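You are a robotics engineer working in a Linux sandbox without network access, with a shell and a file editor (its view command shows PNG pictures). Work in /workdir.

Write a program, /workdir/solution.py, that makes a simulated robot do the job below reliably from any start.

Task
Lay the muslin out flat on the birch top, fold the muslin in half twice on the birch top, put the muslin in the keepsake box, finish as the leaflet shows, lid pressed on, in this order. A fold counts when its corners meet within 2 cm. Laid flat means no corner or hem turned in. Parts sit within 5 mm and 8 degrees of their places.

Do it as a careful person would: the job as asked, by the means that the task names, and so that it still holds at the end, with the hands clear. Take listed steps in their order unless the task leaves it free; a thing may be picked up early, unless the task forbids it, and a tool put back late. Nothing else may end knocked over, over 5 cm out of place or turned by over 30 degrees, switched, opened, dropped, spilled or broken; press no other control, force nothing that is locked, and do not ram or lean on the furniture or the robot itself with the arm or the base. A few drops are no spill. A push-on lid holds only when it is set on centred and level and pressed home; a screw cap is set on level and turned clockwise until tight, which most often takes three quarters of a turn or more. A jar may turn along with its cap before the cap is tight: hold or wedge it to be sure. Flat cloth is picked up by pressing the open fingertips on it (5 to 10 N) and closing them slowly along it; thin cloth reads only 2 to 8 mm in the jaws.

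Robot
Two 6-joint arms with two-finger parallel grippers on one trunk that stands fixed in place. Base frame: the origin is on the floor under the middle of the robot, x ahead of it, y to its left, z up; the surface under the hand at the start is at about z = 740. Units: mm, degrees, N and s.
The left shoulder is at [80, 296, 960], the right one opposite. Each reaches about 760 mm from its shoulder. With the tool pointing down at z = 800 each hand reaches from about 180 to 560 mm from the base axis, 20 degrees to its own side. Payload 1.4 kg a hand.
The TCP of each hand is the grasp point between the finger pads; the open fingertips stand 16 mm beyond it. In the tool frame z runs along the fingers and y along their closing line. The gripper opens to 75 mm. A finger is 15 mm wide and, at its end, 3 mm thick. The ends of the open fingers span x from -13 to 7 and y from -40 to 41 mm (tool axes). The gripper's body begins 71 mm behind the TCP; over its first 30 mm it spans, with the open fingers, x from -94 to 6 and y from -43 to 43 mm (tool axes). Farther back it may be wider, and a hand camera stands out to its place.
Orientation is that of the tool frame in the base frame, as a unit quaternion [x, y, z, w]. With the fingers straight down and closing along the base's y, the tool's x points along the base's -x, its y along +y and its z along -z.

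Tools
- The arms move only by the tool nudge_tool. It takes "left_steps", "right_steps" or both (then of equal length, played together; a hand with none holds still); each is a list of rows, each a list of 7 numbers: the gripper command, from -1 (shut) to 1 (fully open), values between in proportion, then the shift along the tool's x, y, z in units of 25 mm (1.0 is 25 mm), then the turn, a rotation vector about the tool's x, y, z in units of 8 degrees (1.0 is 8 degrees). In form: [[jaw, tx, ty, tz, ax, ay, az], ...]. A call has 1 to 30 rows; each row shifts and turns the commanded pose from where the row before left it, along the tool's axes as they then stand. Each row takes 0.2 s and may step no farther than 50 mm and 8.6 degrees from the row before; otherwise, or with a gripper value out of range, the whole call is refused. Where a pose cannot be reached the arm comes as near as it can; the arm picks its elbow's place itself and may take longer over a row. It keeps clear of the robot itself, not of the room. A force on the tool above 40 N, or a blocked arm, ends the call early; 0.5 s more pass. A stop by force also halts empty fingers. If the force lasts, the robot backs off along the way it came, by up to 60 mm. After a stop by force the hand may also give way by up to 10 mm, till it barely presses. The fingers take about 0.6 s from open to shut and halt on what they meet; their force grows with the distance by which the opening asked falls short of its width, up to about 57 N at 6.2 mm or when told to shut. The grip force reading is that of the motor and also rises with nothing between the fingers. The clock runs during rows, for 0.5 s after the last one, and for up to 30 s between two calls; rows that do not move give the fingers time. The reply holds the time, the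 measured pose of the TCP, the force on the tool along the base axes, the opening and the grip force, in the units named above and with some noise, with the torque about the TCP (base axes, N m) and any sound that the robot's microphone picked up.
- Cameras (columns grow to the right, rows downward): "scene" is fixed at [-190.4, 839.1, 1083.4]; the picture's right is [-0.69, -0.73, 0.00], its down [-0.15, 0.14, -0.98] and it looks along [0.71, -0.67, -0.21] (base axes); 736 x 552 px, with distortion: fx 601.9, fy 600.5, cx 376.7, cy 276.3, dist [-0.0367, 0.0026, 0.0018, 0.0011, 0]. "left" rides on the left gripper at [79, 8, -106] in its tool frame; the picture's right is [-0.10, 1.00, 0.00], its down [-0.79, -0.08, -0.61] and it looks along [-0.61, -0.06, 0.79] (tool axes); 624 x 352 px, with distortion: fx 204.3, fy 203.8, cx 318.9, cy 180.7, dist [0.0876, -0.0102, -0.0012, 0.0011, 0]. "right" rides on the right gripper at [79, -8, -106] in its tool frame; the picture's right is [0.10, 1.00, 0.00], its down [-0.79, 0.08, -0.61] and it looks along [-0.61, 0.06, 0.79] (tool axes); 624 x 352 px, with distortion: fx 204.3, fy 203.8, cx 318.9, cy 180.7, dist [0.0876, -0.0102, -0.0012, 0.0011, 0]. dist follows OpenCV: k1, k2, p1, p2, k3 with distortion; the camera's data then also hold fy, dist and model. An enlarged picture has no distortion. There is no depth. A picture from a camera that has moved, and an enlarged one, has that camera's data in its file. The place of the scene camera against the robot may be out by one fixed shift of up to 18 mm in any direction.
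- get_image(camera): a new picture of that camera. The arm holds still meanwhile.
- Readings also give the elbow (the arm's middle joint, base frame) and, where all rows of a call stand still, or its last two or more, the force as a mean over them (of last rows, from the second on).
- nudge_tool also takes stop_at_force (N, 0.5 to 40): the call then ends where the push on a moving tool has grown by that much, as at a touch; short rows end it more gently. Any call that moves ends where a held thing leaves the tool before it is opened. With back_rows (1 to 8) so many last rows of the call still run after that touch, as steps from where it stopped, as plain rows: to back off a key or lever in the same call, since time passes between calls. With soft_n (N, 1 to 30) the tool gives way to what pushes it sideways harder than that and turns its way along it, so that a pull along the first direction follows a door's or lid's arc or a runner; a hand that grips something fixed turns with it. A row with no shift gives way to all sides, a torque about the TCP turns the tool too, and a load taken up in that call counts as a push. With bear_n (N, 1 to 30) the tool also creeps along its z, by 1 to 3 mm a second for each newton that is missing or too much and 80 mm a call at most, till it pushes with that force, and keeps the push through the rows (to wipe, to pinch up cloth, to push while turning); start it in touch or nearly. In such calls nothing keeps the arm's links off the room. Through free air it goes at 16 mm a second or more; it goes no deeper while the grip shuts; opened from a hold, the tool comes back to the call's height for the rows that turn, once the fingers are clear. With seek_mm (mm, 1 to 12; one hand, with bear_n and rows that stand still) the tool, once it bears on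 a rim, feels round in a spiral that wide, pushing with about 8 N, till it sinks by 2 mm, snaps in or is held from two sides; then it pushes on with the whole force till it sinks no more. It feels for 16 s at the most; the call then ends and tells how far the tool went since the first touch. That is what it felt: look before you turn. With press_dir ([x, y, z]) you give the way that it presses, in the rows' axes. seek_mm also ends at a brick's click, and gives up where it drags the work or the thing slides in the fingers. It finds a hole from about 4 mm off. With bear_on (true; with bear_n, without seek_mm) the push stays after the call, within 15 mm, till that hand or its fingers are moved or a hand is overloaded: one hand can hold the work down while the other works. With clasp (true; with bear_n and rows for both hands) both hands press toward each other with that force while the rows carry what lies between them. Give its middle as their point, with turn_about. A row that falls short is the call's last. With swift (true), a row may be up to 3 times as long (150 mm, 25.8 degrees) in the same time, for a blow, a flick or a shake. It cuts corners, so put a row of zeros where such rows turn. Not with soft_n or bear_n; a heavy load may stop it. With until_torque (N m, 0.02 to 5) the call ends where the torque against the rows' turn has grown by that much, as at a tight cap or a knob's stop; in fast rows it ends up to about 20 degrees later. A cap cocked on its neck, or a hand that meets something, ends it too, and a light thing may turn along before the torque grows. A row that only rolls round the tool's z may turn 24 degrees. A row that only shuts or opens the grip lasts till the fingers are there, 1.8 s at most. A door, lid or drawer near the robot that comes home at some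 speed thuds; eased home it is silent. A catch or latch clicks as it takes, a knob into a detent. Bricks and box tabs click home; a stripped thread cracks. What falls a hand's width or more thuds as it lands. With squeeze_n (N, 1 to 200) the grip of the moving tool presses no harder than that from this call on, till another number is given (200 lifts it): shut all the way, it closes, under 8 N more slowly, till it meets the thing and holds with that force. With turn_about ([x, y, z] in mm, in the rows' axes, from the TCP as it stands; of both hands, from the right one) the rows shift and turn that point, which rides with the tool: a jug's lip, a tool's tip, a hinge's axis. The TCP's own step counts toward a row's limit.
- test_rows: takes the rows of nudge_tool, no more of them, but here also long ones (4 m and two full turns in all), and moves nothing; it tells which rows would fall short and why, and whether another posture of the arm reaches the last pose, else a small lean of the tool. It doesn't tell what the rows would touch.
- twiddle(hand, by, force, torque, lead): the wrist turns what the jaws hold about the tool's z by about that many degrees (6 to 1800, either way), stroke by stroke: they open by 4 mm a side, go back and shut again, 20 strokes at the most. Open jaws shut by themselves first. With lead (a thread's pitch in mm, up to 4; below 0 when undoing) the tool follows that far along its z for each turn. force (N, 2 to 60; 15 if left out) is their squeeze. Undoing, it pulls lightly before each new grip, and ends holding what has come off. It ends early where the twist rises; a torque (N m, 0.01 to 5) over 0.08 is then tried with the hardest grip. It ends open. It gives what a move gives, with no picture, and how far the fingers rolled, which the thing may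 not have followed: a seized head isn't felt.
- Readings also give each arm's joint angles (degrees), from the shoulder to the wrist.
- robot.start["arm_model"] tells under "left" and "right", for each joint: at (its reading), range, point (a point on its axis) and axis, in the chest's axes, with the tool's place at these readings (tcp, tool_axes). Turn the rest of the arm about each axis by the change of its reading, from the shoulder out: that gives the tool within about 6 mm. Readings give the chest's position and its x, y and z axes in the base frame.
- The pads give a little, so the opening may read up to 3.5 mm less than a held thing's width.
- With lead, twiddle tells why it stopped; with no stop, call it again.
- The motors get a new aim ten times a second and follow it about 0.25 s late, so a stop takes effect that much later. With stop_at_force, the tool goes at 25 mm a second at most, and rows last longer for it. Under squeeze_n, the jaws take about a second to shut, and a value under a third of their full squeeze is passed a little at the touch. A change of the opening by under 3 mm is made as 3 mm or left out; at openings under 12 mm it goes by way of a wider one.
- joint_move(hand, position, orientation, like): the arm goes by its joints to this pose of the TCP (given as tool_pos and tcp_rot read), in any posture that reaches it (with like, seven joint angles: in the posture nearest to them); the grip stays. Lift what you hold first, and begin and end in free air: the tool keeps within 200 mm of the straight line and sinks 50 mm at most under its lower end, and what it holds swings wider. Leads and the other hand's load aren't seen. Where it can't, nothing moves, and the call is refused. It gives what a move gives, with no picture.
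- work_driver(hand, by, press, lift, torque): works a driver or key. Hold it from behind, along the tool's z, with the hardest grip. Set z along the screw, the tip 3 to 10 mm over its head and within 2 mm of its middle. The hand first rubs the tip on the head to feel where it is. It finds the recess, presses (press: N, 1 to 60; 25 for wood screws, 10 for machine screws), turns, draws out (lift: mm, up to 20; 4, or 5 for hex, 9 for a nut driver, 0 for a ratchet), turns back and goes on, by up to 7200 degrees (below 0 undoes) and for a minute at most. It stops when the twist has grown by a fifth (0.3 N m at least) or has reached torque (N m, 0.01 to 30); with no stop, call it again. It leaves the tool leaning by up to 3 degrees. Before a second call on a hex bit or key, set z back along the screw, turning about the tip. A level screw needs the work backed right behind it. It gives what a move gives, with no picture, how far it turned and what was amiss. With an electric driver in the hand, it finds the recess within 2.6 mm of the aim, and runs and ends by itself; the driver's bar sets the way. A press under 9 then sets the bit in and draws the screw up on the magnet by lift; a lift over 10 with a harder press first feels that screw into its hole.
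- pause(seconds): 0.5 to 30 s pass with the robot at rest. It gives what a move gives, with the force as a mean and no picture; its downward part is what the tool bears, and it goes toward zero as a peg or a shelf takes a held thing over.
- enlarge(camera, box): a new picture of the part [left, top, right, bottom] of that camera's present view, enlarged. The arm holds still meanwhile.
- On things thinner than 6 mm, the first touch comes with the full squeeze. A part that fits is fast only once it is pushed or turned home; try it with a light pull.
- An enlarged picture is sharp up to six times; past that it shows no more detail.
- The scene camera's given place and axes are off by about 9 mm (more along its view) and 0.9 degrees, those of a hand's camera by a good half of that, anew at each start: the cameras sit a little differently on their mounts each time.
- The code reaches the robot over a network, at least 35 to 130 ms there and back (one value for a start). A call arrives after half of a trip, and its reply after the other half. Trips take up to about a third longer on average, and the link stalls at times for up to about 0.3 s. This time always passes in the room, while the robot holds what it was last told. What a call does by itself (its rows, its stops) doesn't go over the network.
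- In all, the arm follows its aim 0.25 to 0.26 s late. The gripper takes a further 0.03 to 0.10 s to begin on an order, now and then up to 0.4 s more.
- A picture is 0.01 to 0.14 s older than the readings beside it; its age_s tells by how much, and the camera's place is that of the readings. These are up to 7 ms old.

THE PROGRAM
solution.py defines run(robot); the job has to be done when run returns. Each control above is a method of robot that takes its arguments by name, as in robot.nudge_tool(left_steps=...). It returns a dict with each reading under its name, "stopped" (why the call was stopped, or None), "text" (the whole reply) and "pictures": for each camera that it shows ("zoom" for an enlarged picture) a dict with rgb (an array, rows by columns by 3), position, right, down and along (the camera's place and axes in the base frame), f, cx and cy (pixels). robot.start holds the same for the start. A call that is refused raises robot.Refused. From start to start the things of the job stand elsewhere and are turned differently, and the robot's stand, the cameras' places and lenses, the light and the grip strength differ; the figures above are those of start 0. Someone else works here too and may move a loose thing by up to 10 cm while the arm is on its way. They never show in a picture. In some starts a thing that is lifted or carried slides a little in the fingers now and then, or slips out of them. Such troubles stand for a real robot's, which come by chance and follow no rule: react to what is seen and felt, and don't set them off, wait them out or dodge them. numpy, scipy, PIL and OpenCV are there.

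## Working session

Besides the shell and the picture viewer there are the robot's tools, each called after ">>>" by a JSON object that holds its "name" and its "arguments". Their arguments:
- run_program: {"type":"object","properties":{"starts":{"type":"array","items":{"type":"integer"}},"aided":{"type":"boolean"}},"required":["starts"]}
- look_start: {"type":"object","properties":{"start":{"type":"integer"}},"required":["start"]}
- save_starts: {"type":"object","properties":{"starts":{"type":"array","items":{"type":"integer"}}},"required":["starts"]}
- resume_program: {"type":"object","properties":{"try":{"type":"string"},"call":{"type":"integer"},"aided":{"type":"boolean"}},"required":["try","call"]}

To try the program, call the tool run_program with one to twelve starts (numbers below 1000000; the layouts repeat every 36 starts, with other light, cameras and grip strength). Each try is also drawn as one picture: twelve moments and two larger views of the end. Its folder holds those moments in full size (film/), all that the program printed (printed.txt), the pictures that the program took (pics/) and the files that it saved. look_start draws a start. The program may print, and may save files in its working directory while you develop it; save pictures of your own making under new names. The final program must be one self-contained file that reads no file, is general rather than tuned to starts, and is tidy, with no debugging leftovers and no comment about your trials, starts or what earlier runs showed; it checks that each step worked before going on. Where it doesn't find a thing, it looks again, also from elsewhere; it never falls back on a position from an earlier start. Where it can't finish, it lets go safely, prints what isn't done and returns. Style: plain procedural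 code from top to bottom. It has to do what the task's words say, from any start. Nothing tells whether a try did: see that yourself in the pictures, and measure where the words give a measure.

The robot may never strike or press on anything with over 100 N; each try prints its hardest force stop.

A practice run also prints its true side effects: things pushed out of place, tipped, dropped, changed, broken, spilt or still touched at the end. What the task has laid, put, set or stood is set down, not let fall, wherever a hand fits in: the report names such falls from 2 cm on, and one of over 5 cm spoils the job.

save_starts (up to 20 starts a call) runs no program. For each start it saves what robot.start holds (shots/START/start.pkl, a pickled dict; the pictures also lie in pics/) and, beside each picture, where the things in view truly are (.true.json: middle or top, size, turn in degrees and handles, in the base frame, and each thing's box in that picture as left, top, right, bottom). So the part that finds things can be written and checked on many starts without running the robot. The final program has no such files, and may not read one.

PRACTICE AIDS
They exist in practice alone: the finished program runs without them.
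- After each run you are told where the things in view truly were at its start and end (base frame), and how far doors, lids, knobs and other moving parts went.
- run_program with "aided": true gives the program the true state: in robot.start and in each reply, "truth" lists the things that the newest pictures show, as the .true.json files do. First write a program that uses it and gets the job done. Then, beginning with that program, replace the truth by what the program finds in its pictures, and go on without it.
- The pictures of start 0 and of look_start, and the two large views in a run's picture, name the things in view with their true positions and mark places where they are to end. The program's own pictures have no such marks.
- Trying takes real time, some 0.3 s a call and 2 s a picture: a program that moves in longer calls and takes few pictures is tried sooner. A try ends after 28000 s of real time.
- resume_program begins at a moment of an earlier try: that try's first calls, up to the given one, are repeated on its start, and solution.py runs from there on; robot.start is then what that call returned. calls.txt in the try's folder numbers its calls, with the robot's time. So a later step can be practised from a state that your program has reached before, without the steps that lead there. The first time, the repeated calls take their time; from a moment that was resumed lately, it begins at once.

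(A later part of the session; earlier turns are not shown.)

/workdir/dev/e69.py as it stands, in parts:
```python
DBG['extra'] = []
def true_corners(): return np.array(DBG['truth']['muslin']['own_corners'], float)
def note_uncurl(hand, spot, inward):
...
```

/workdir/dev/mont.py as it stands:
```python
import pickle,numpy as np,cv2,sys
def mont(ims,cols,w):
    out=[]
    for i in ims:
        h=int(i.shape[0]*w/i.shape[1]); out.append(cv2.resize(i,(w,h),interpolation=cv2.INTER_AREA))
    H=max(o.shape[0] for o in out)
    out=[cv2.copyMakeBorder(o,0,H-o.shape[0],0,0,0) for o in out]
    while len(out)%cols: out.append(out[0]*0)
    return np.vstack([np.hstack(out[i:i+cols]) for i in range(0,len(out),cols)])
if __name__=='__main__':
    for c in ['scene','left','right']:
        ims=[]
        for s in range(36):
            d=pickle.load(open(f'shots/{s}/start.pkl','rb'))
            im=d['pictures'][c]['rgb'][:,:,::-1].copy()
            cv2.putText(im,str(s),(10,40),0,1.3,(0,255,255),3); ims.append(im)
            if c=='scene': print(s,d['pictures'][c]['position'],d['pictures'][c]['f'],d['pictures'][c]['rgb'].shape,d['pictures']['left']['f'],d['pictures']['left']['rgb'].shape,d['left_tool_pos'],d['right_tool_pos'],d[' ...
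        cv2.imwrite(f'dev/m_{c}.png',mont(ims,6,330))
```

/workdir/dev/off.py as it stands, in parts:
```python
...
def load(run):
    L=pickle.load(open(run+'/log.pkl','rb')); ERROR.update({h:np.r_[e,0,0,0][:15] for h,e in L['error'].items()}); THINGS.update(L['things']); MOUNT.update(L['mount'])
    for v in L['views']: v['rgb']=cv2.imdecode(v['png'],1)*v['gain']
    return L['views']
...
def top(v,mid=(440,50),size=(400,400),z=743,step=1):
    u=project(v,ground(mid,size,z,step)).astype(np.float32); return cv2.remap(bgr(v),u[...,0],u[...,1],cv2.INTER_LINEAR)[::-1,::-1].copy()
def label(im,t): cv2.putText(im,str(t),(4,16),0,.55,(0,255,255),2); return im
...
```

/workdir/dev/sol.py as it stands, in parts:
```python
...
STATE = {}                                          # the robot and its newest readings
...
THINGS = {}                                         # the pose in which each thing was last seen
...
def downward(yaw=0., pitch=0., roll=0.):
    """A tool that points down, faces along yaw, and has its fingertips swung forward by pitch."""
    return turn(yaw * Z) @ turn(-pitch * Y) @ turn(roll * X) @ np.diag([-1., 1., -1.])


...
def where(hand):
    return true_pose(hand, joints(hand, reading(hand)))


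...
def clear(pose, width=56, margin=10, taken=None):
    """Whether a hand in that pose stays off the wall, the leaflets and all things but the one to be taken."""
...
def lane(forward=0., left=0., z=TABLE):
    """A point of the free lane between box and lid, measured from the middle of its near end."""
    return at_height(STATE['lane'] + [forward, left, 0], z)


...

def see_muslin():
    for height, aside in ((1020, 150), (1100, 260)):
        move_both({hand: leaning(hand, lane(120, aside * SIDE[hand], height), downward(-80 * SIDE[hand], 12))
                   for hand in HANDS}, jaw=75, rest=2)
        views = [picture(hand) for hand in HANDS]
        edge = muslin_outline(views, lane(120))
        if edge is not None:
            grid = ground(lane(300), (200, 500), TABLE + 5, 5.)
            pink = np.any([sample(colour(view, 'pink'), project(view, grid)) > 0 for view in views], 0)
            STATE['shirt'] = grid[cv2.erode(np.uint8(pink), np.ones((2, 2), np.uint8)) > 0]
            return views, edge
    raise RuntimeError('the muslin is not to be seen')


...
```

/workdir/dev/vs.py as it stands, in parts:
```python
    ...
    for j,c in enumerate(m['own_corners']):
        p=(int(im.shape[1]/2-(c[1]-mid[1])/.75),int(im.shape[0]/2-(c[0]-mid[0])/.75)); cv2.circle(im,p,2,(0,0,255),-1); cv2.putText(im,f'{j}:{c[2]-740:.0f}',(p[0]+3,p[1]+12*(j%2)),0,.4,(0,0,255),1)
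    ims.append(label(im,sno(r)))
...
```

View /workdir/dev/a.png

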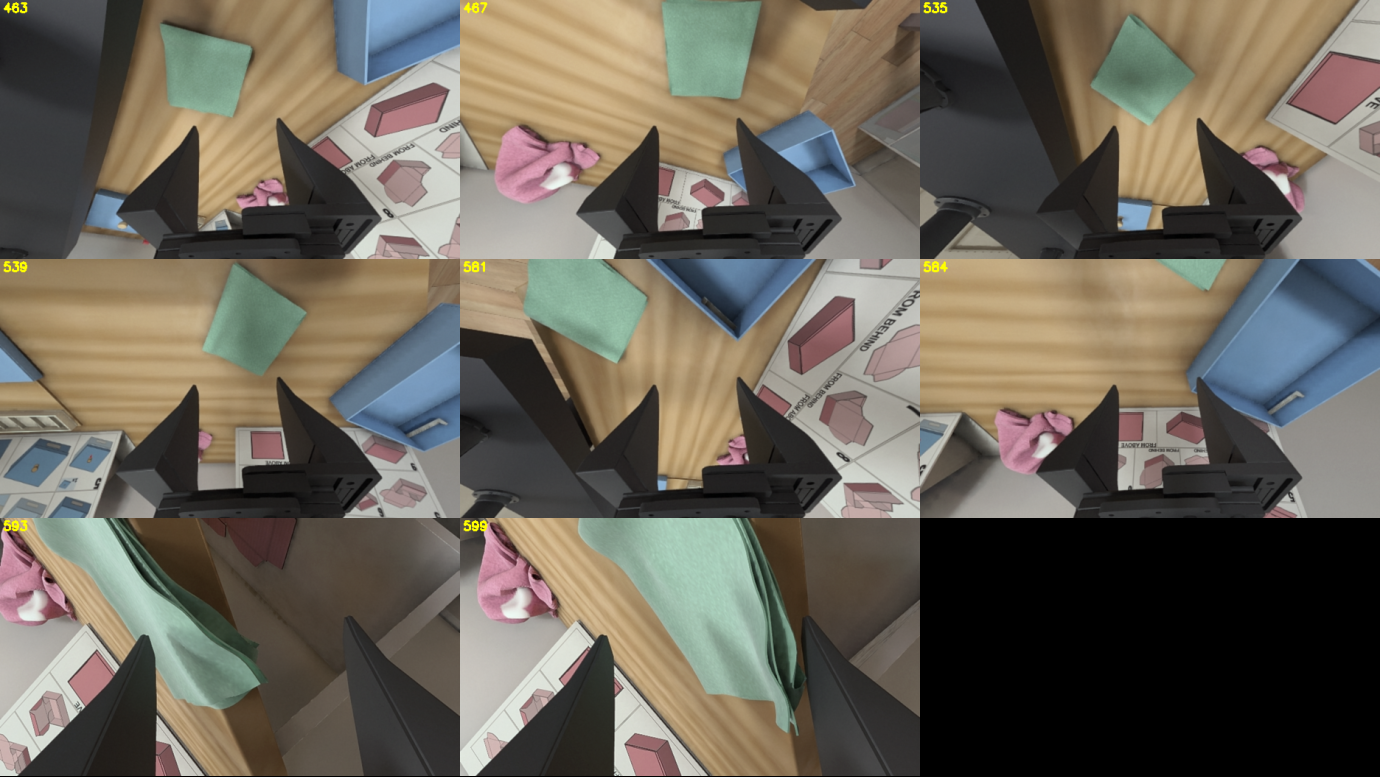

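```bash
cd /workdir/dev && cat > t95.py <<'E'
from off import *
r='../runs/127_start34'; V=load(r); L=pickle.load(open(r+'/log.pkl','rb')); STATE.update(L['state']); THINGS.update(pickle.loads(L['marks']['look1'])['THINGS']); STATE['shirt']=np.zeros((0,3))
a=np.array([360,150,740.]); b=np.array([273,493,740.])
for part in np.linspace(0,1,11):
    R=downward(45+26*part,-20); pose=a+(b-a)*part-R@[-5,0,16],R
    print(round(part,1),clear(pose),clear(pose,66,0))
ims=[]
for s in (4,12,33,24):
    r=f'../runs/127_start{s}'; V=load(r); O=[v for v in V if 'see_muslin' in v['tag']]; STATE.update(pickle.load(open(r+'/log.pkl','rb'))['state']); mid=lane(150)
    for k in (-2,-1):
        P=O[2*k:][:2]; m=P[1]['truth']['muslin']; a,b=(top(v,mid,(380,380),743) for v in P)
        im=np.where(((a.max(2)>70)&((np.arange(381)[None]<190)|(b.max(2)<70)))[...,None],a,b).copy(); im=np.clip((im.astype(float)-40)*1.4,0,255).astype(np.uint8)
        px=lambda p:(int(190-(p[1]-mid[1])),int(190-(p[0]-mid[0])))
        for j,c in enumerate(m['own_corners']): cv2.circle(im,px(c),2,(0,0,255),-1); cv2.putText(im,f'{j}:{c[2]-740:.0f}',px(c),0,.5,(0,0,255),1)
        ims.append(label(im,s))
cv2.imwrite('a.png',mont(ims,4,380))
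E
python3 t95.py; for s in 4 12 33; do grep -B8 -A4 "fold hangs" ../runs/127_start$s/out.txt | grep -E "STATE|fold hangs|pinch|look|dips" | cut -c1-200; done
```

```text
0.0 True True
0.1 True True
0.2 True True
0.3 True True
0.4 True True
0.5 True True
0.6 False False
0.7 False False
0.8 False False
0.9 False False
1.0 False False
[274 t355] MARK look7
[274 t355]    STATE 1:0,2,1(3) 2:-6,6,5(2) 0:-2,2,1(4) 3:4,5,11(5)
[285 t375]   pinch True [(1.7, 59.1), (1.7, 59.0)] (array([425., 207., 757.]), -90, 8) (array([418., -35., 757.]), 86, 8)
[287 t379] fold hangs muslin (516,220,26) (502,228,23) (497,-36,6) (532,-46,42) 0.1 896.0 {}
[293 t386] look 8 muslin (444,223,6) (442,234,7) (458,-34,1) (429,-43,12) 0.52 754.0 {}
[293 t386] MARK look8
[340 t411] MARK look6
[340 t411]    STATE 3:-4,10,3(5) 0:1,0,1(4) 2:-1,3,10(3) 1:1,-1,1(4)
[352 t431]   pinch True [(2.2, 9.6), (2.2, 7.9)] (array([422., 222., 757.]), -87, 8) (array([428., -19., 757.]), 89, 8)
[354 t435] fold hangs muslin (510,-48,28) (505,-32,37) (517,239,44) (489,215,21) 0.12 900.0 {}
[360 t442] look 7 muslin (448,-47,5) (444,-34,3) (425,237,10) (446,220,1) 0.52 755.0 {}
[360 t442] MARK look7
[410 t542] MARK look12
[410 t542]    STATE 0:1,3,9(4) 3:0,5,4(5) 1:3,1,1(7) 2:0,3,1(6)
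[420 t561]   pinch True [(1.9, 50.5), (1.9, 50.4)] (array([399., 212., 757.]), -90, 8) (array([389., -29., 757.]), 86, 8)
[422 t565] fold hangs muslin (475,245,26) (520,242,55) (496,-21,30) (485,-18,24) 0.11 899.0 {}
[428 t572] look 13 muslin (423,252,7) (399,252,4) (427,-17,6) (430,-17,4) 0.5 762.0 {}
[428 t572] MARK look13
```

View /workdir/dev/a.png

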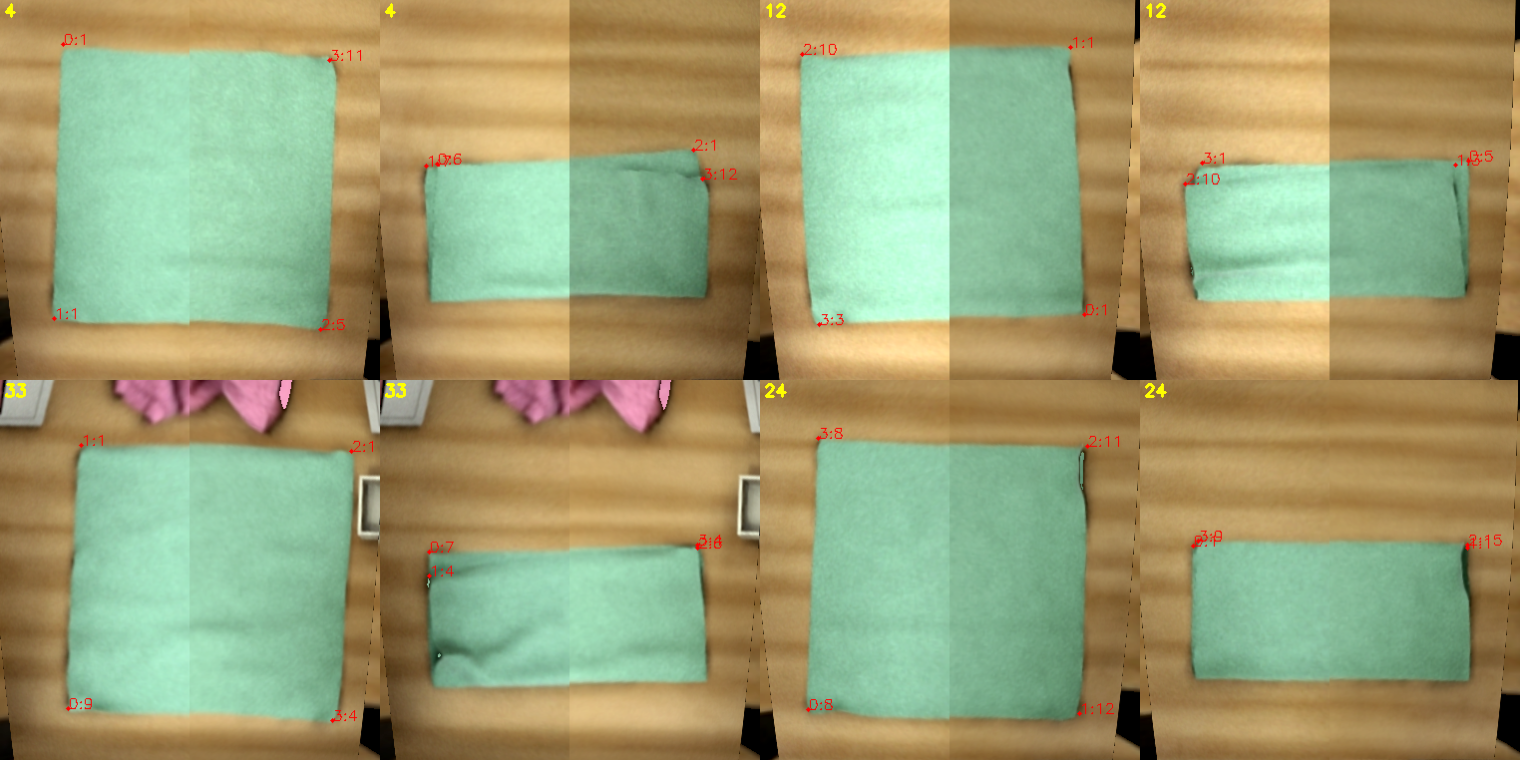

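```bash
cd /workdir/dev && python3 vl3.py 127 6:2:20 6
```

```text
(no output)
```

View /workdir/dev/a.png

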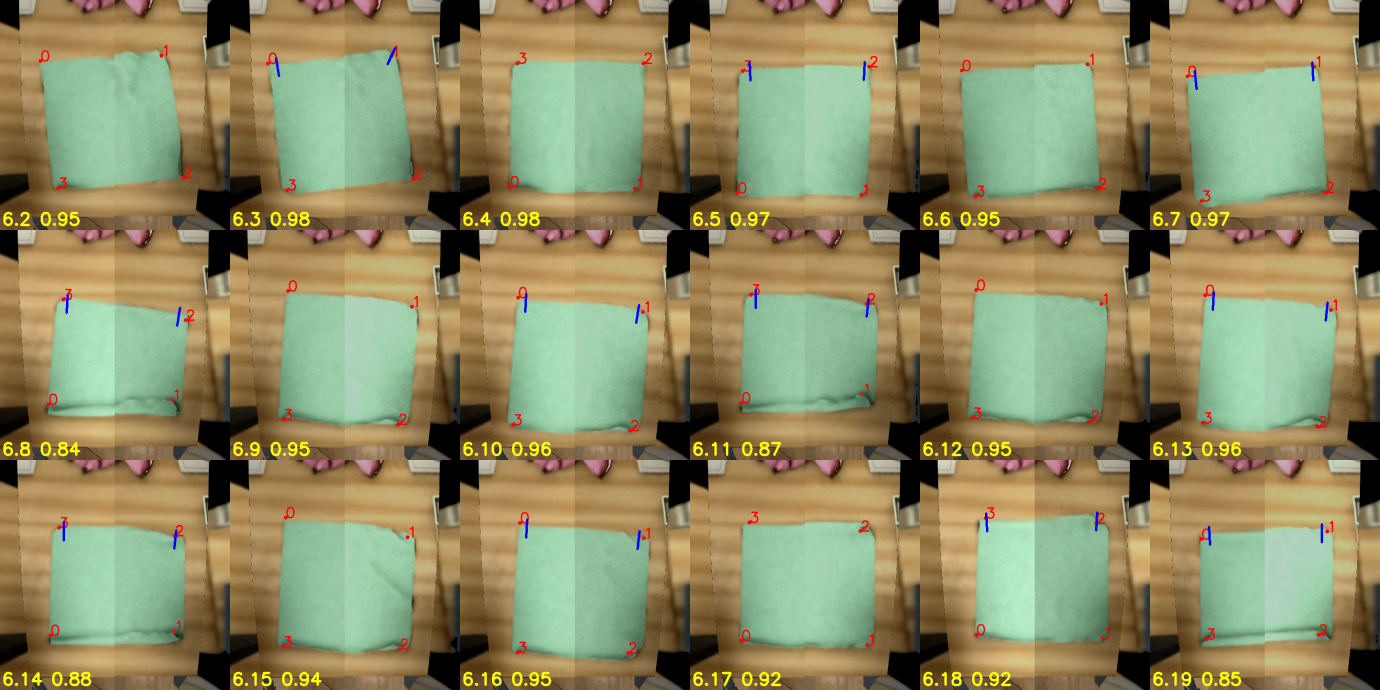

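```bash
cd /workdir/dev && grep -E "STATE|UNCURL|curls|held" ../runs/127_start6/out.txt | head -40 | cut -c1-120; python3 vl3.py 127 3:1:19 6; cat t83.py
```

```text
[126 t155]    held [2.8, 1.7] [1.4, 1.4]
[160 t202]    held [2.2, 1.7] [1.4, 1.4]
[173 t221]    STATE 3:2,11,6(9) 2:3,4,10(9) 0:0,-4,1(3) 1:8,8,1(9)
[186 t234]    UNCURL left 3 open 1.4 ends z 2.8 corner in 2 up -3
[206 t256]    UNCURL right 2 open 0.0 ends z 2.5 corner in -6 up -2
[221 t270]    UNCURL right 1 open 1.4 ends z 3.1 corner in 0 up -3
[231 t285]    STATE 3:8,11,1(12) 2:1,3,5(4) 0:-2,-3,1(2) 1:9,11,1(9)
[242 t304]    held [1.7, 1.4] [1.4, 1.4]
[253 t321]    STATE 0:10,0,18(9) 1:7,10,10(9) 3:7,9,10(9) 2:2,0,7(2)
[266 t334]    UNCURL left 0 open 1.4 ends z 3.4 corner in 1 up 5
[286 t356]    UNCURL right 1 open 0.0 ends z 3.2 corner in 6 up 9
[290 t362]    STATE 0:5,1,12(5) 1:1,10,11(7) 3:8,7,10(10) 2:0,2,9(3)
[302 t386]    held [2.2, 2.2] [1.4, 1.4]
[314 t404]    STATE 3:7,16,4(11) 2:-4,4,15(1) 0:1,1,1(6) 1:2,5,1(6)
[328 t418]    UNCURL left 3 open 1.4 ends z 2.6 corner in 1 up -2
[337 t430]    STATE 3:11,13,1(12) 2:-4,4,15(-0) 0:1,1,1(6) 1:-2,6,1(6)
[348 t450]    held [1.7, 1.7] [1.4, 1.4]
[372 t483]    held [1.7, 2.0] [1.4, 1.4]
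[385 t501]    STATE 3:0,11,8(7) 2:2,22,1(8) 0:1,0,1(6) 1:7,12,3(11)
[398 t514]    UNCURL left 3 open 1.4 ends z 2.8 corner in 2 up -2
[418 t535]    UNCURL right 2 open 0.0 ends z 2.9 corner in -2 up -3
[422 t542]    STATE 3:14,13,1(16) 2:0,21,1(8) 0:0,0,1(6) 1:5,13,3(11)
[433 t561]    held [2.2, 2.2] [1.4, 1.4]
[457 t600]    held [1.7, 2.0] [1.4, 1.4]
[469 t617]    STATE 3:1,10,8(6) 2:3,22,1(9) 0:0,-2,1(4) 1:7,12,4(9)
[483 t630]    UNCURL left 3 open 1.4 ends z 3.0 corner in 2 up -3
[503 t652]    UNCURL right 2 open 0.3 ends z 3.9 corner in 5 up -3
[507 t659]    STATE 3:17,14,1(19) 2:-4,18,3(5) 0:1,-1,1(5) 1:7,12,3(10)
[517 t673]    held [1.7, 1.1] [1.4, 1.4]
[540 t715]    held [1.7, 2.0] [1.4, 1.4]
[552 t733]    STATE 3:0,12,6(5) 2:7,21,2(12) 0:2,-1,1(6) 1:12,14,0(9)
[565 t746]    UNCURL right 2 open 1.7 ends z 3.9 corner in 1 up -3
[574 t759]    STATE 3:-2,12,6(4) 2:19,31,1(21) 0:-1,2,1(6) 1:8,12,1(11)
[587 t786]    held [1.7, 2.2] [1.4, 1.4]
[599 t803]    STATE 0:8,2,15(5) 1:8,14,7(10) 3:-5,13,1(-0) 2:20,27,15(15)
[613 t817]    UNCURL right 1 open 0.3 ends z 3.4 corner in 1 up 4
[629 t832]    UNCURL right 2 open 1.7 ends z 0.7 corner in -0 up 8
[639 t844]    STATE 0:10,1,15(7) 1:10,9,8(11) 3:-5,14,1(0) 2:15,25,14(16)
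[651 t859]    held [2.0, 2.0] [1.4, 1.4]
[674 t896]    held [2.2, 1.4] [1.4, 1.4]
from off import *
ims=[]
for sk in sys.argv[2].split(','):
    s,k=map(int,sk.split(':')); r=f'../runs/{int(sys.argv[1]):03d}_start{s}'; V=load(r); O=[v for v in V if 'see_muslin' in v['tag']]
    for v in O[2*k:2*k+2]:
        im=bgr(v); C=np.array(v['truth']['muslin']['own_corners'],float); u=project(v,C); lo=np.maximum(u.min(0)-25,0).astype(int); hi=(u.max(0)+25).astype(int)
        im=cv2.resize(im[lo[1]:hi[1],lo[0]:hi[0]],None,fx=2,fy=2,interpolation=cv2.INTER_CUBIC)
        for j,p in enumerate((u-lo)*2): cv2.circle(im,tuple(int(x) for x in p),3,(0,0,255),1); cv2.putText(im,f'{j}',(int(p[0])+8,int(p[1])),0,.5,(0,0,255),1)
        pad=np.zeros((420,520,3),np.uint8); pad[:im.shape[0],:im.shape[1]]=im[:420,:520]; ims.append(label(pad,sk))
while len(ims)%3: ims.append(0*ims[0])
cv2.imwrite('a.png',np.vstack([np.hstack(ims[r:r+3]) for r in range(0,len(ims),3)]))
```

View /workdir/dev/a.png

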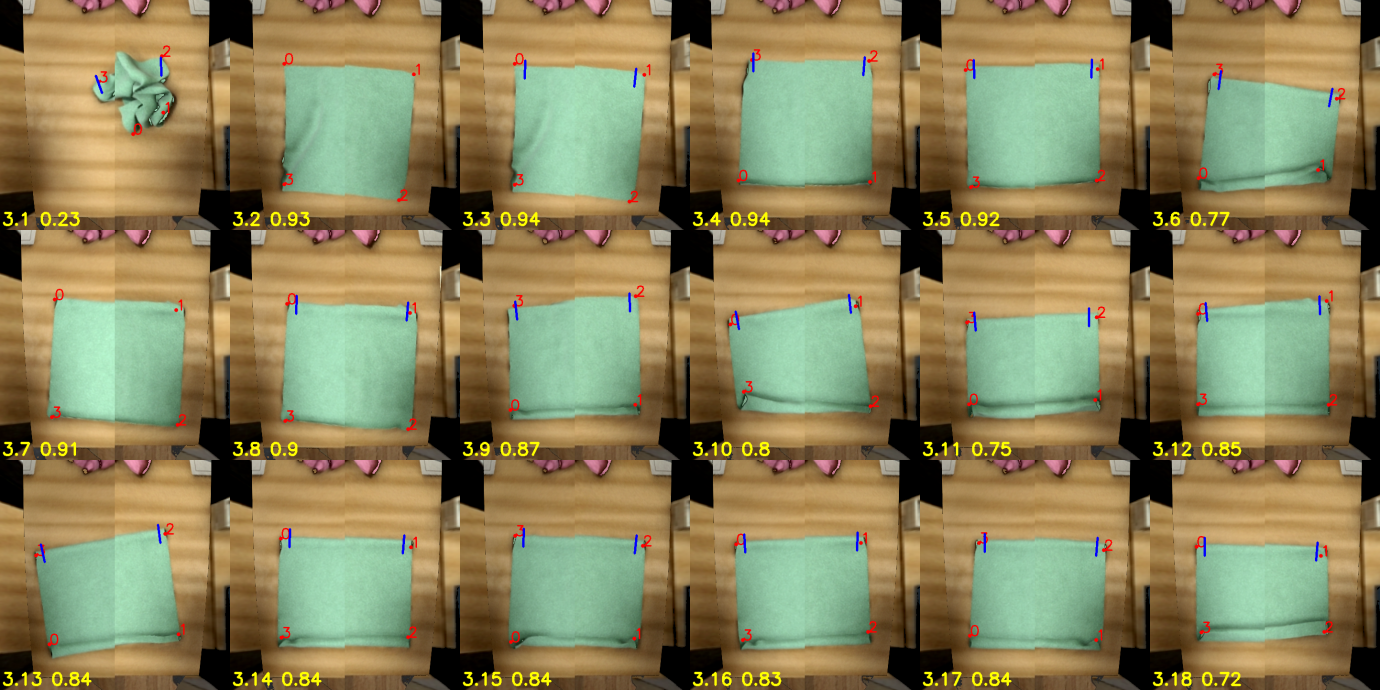

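```bash
cd /workdir/dev && cat > t96.py <<'E'
import re,glob,numpy as np,sys
np.set_printoptions(precision=0,suppress=True,linewidth=200)
def cs(l): return np.array([[float(x) for x in m] for m in re.findall(r'\((-?\d+),(-?\d+),(-?\d+)\)',l)])
for run in sys.argv[1].split(','):
  for r in sorted(glob.glob(f'../runs/{run}_start*')):
    L=open(r+'/out.txt').read().split('\n')
    for i,l in enumerate(L):
        if 'fold hangs' in l:
            H=cs(l); p=[x for x in L[:i] if '  pinch ' in x][-1]; C=cs([x for x in L[:i] if ' look ' in x and 'muslin' in x][-1]); A=[x for x in L[i:] if ' look ' in x and 'muslin' in x]
            if not A: continue
            A=cs(A[0]); P=[[float(x) for x in m] for m in re.findall(r'array\(\[ *(-?[\d.]+), *(-?[\d.]+), *[\d.]+\]\), (-?\d+)',p)]; held=re.findall(r'\((\d\.\d), ([\d.]+)\)',p)
            out=[]
            for h,side in enumerate((1,-1)):
                idx=np.argsort(-side*C[:,1])[:2]; n,f=idx[np.argsort(C[idx,0])]
                out.append('%s dF %3.0f dN %3.0f (zN %2.0f zF %2.0f) hang %3.0f %3.0f lay %3.0f dy %3.0f w %s'%('LR'[h],C[f,0]-P[h][0],P[h][0]-C[n,0],C[n,2],C[f,2],H[f,2]-H[n,2],H[f,0]-H[n,0],A[n,0]-A[f,0],side*(A[n,1]-A[f,1]),held[h][0]))
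            print(r[8:11],'%2s'%r.split('start')[1],' | '.join(out))
E
python3 t96.py 125,126,127
```

```text
125  0 L dF 138 dN 134 (zN 10 zF  3) hang   1  14 lay  -1 dy  -1 w 1.6 | R dF 134 dN 136 (zN  4 zF  4) hang   6   3 lay   0 dy  -2 w 1.9
125 15 L dF 138 dN 135 (zN  1 zF  1) hang   5   1 lay  -2 dy  -9 w 1.7 | R dF 136 dN 129 (zN  1 zF  6) hang  -4   4 lay  -5 dy  -0 w 1.7
125  2 L dF 139 dN 134 (zN  1 zF 10) hang   0  10 lay  -5 dy  -2 w 1.7 | R dF 135 dN 134 (zN  1 zF  1) hang   6  -1 lay  -7 dy   3 w 1.7
125  3 L dF 139 dN 134 (zN  2 zF  2) hang   3  17 lay  -2 dy  -5 w 2.3 | R dF 133 dN 133 (zN  1 zF  1) hang   8   0 lay   1 dy   5 w 2.3
125 33 L dF 133 dN 130 (zN  1 zF 11) hang   6  20 lay   4 dy  10 w 1.9 | R dF 136 dN 131 (zN  1 zF  2) hang  25   2 lay  13 dy -24 w 1.9
125 33 L dF 127 dN 131 (zN 15 zF  7) hang  11  18 lay -25 dy   4 w 1.9 | R dF 132 dN 134 (zN 13 zF  6) hang  -2  28 lay -26 dy  -9 w 1.9
125 35 L dF 136 dN 135 (zN  1 zF  1) hang   8  16 lay   2 dy   2 w 1.8 | R dF 135 dN 134 (zN 10 zF  4) hang   1  23 lay  -4 dy  -3 w 1.8
125  5 L dF 132 dN 133 (zN 11 zF  1) hang  -1  25 lay  -6 dy   3 w 2.1 | R dF 134 dN 135 (zN  1 zF  3) hang   0   1 lay   1 dy  -3 w 2.1
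125  6 L dF 135 dN 135 (zN  1 zF  1) hang   8  -1 lay   1 dy  -1 w 2.2 | R dF 132 dN 135 (zN  1 zF  4) hang   3  21 lay  -6 dy   3 w 1.7
125  8 L dF 133 dN 137 (zN  1 zF  1) hang   5  -1 lay   0 dy   0 w 2.1 | R dF 133 dN 137 (zN  1 zF  2) hang  12   4 lay   6 dy   4 w 2.2
126  0 L dF 135 dN 130 (zN 10 zF  4) hang  -1  20 lay  -2 dy   0 w 2.2 | R dF 130 dN 137 (zN  4 zF  1) hang  12   2 lay  -9 dy  -2 w 1.6
126  1 L dF 133 dN 131 (zN 12 zF 11) hang   2  15 lay  -9 dy   4 w 1.8 | R dF 132 dN 127 (zN 17 zF  1) hang  -4  24 lay  -5 dy  -1 w 2.1
126 10 L dF 136 dN 137 (zN 12 zF  2) hang  -2  15 lay  -2 dy  -2 w 2.3 | R dF 135 dN 134 (zN  5 zF  1) hang  13   1 lay   4 dy   7 w 1.5
126 10 L dF 132 dN 128 (zN 16 zF  6) hang  -6  37 lay   1 dy   0 w 2.3 | R dF 131 dN 136 (zN  3 zF  1) hang  16   6 lay  -1 dy   1 w 2.3
126 15 L dF 135 dN 132 (zN  9 zF  7) hang  -1  24 lay  -2 dy  -3 w 1.7 | R dF 135 dN 135 (zN  1 zF  1) hang  13   2 lay  -5 dy   1 w 2.0
126  2 L dF 137 dN 137 (zN  4 zF  2) hang   3   4 lay  -2 dy  -1 w 2.3 | R dF 132 dN 141 (zN  2 zF  1) hang   9   0 lay   3 dy  -3 w 2.3
126 21 L dF 136 dN 135 (zN  8 zF 12) hang   5  39 lay  -2 dy   7 w 1.8 | R dF 139 dN 129 (zN  9 zF  8) hang  -3  18 lay  -4 dy   4 w 2.2
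126 35 L dF 131 dN 135 (zN  2 zF  9) hang   3  28 lay  -3 dy   2 w 1.8 | R dF 136 dN 134 (zN 12 zF  5) hang   2  24 lay   0 dy  -6 w 1.8
126  5 L dF 136 dN 136 (zN  1 zF  6) hang   3  16 lay  -6 dy   3 w 2.1 | R dF 137 dN 132 (zN 10 zF  5) hang   2  18 lay   1 dy  -4 w 1.8
126  6 L dF 136 dN 135 (zN  1 zF 15) hang   3  16 lay   2 dy  16 w 2.2 | R dF 128 dN 121 (zN  8 zF  9) hang  11  25 lay  20 dy -20 w 2.2
126  8 L dF 134 dN 137 (zN  3 zF  2) hang   4  15 lay  -2 dy  -4 w 1.8 | R dF 134 dN 139 (zN  3 zF  4) hang  11  13 lay  -6 dy   1 w 1.8
127 11 L dF 135 dN 136 (zN  1 zF  1) hang   6  20 lay   2 dy  -5 w 1.9 | R dF 135 dN 133 (zN  6 zF  1) hang   8  10 lay  -3 dy   2 w 1.9
127 12 L dF 133 dN 138 (zN  3 zF 10) hang  23  28 lay  21 dy -17 w 2.2 | R dF 134 dN 134 (zN  1 zF  1) hang   9  -5 lay   4 dy  13 w 2.2
127 17 L dF 138 dN 135 (zN  1 zF  2) hang   9   8 lay  -3 dy   1 w 2.0 | R dF 135 dN 125 (zN 14 zF  4) hang  -5  18 lay   0 dy  -9 w 2.0
127 24 L dF 139 dN 133 (zN  8 zF  8) hang   2  32 lay  -5 dy   5 w 1.8 | R dF 138 dN 130 (zN 12 zF 11) hang  -2  24 lay  -3 dy  -0 w 1.8
127 30 L dF 133 dN 135 (zN  1 zF  1) hang  14  -5 lay   6 dy   1 w 1.8 | R dF 129 dN 131 (zN  1 zF  3) hang   4  12 lay  -5 dy  -3 w 2.2
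127 33 L dF 131 dN 133 (zN  9 zF  1) hang  29  45 lay  24 dy   0 w 1.9 | R dF 135 dN 135 (zN  4 zF  1) hang   6  11 lay   3 dy  -0 w 1.9
127 34 L dF 138 dN 130 (zN  4 zF  1) hang   2  23 lay  -1 dy   0 w 2.3 | R dF 128 dN 133 (zN  1 zF  1) hang   9  13 lay   2 dy  -0 w 2.3
127  4 L dF 139 dN 136 (zN  1 zF  1) hang   3  14 lay  -2 dy  11 w 1.7 | R dF 130 dN 140 (zN  5 zF 11) hang  36  35 lay  29 dy  -9 w 1.7
127  7 L dF 137 dN 132 (zN  1 zF  2) hang   6   9 lay  -2 dy  -3 w 2.2 | R dF 135 dN 138 (zN  2 zF  4) hang  -1  33 lay  -1 dy  -1 w 2.0
127  9 L dF 133 dN 134 (zN  3 zF  7) hang   1  12 lay   1 dy  -2 w 1.8 | R dF 128 dN 137 (zN  1 zF  4) hang   6  16 lay   2 dy   3 w 2.2
```

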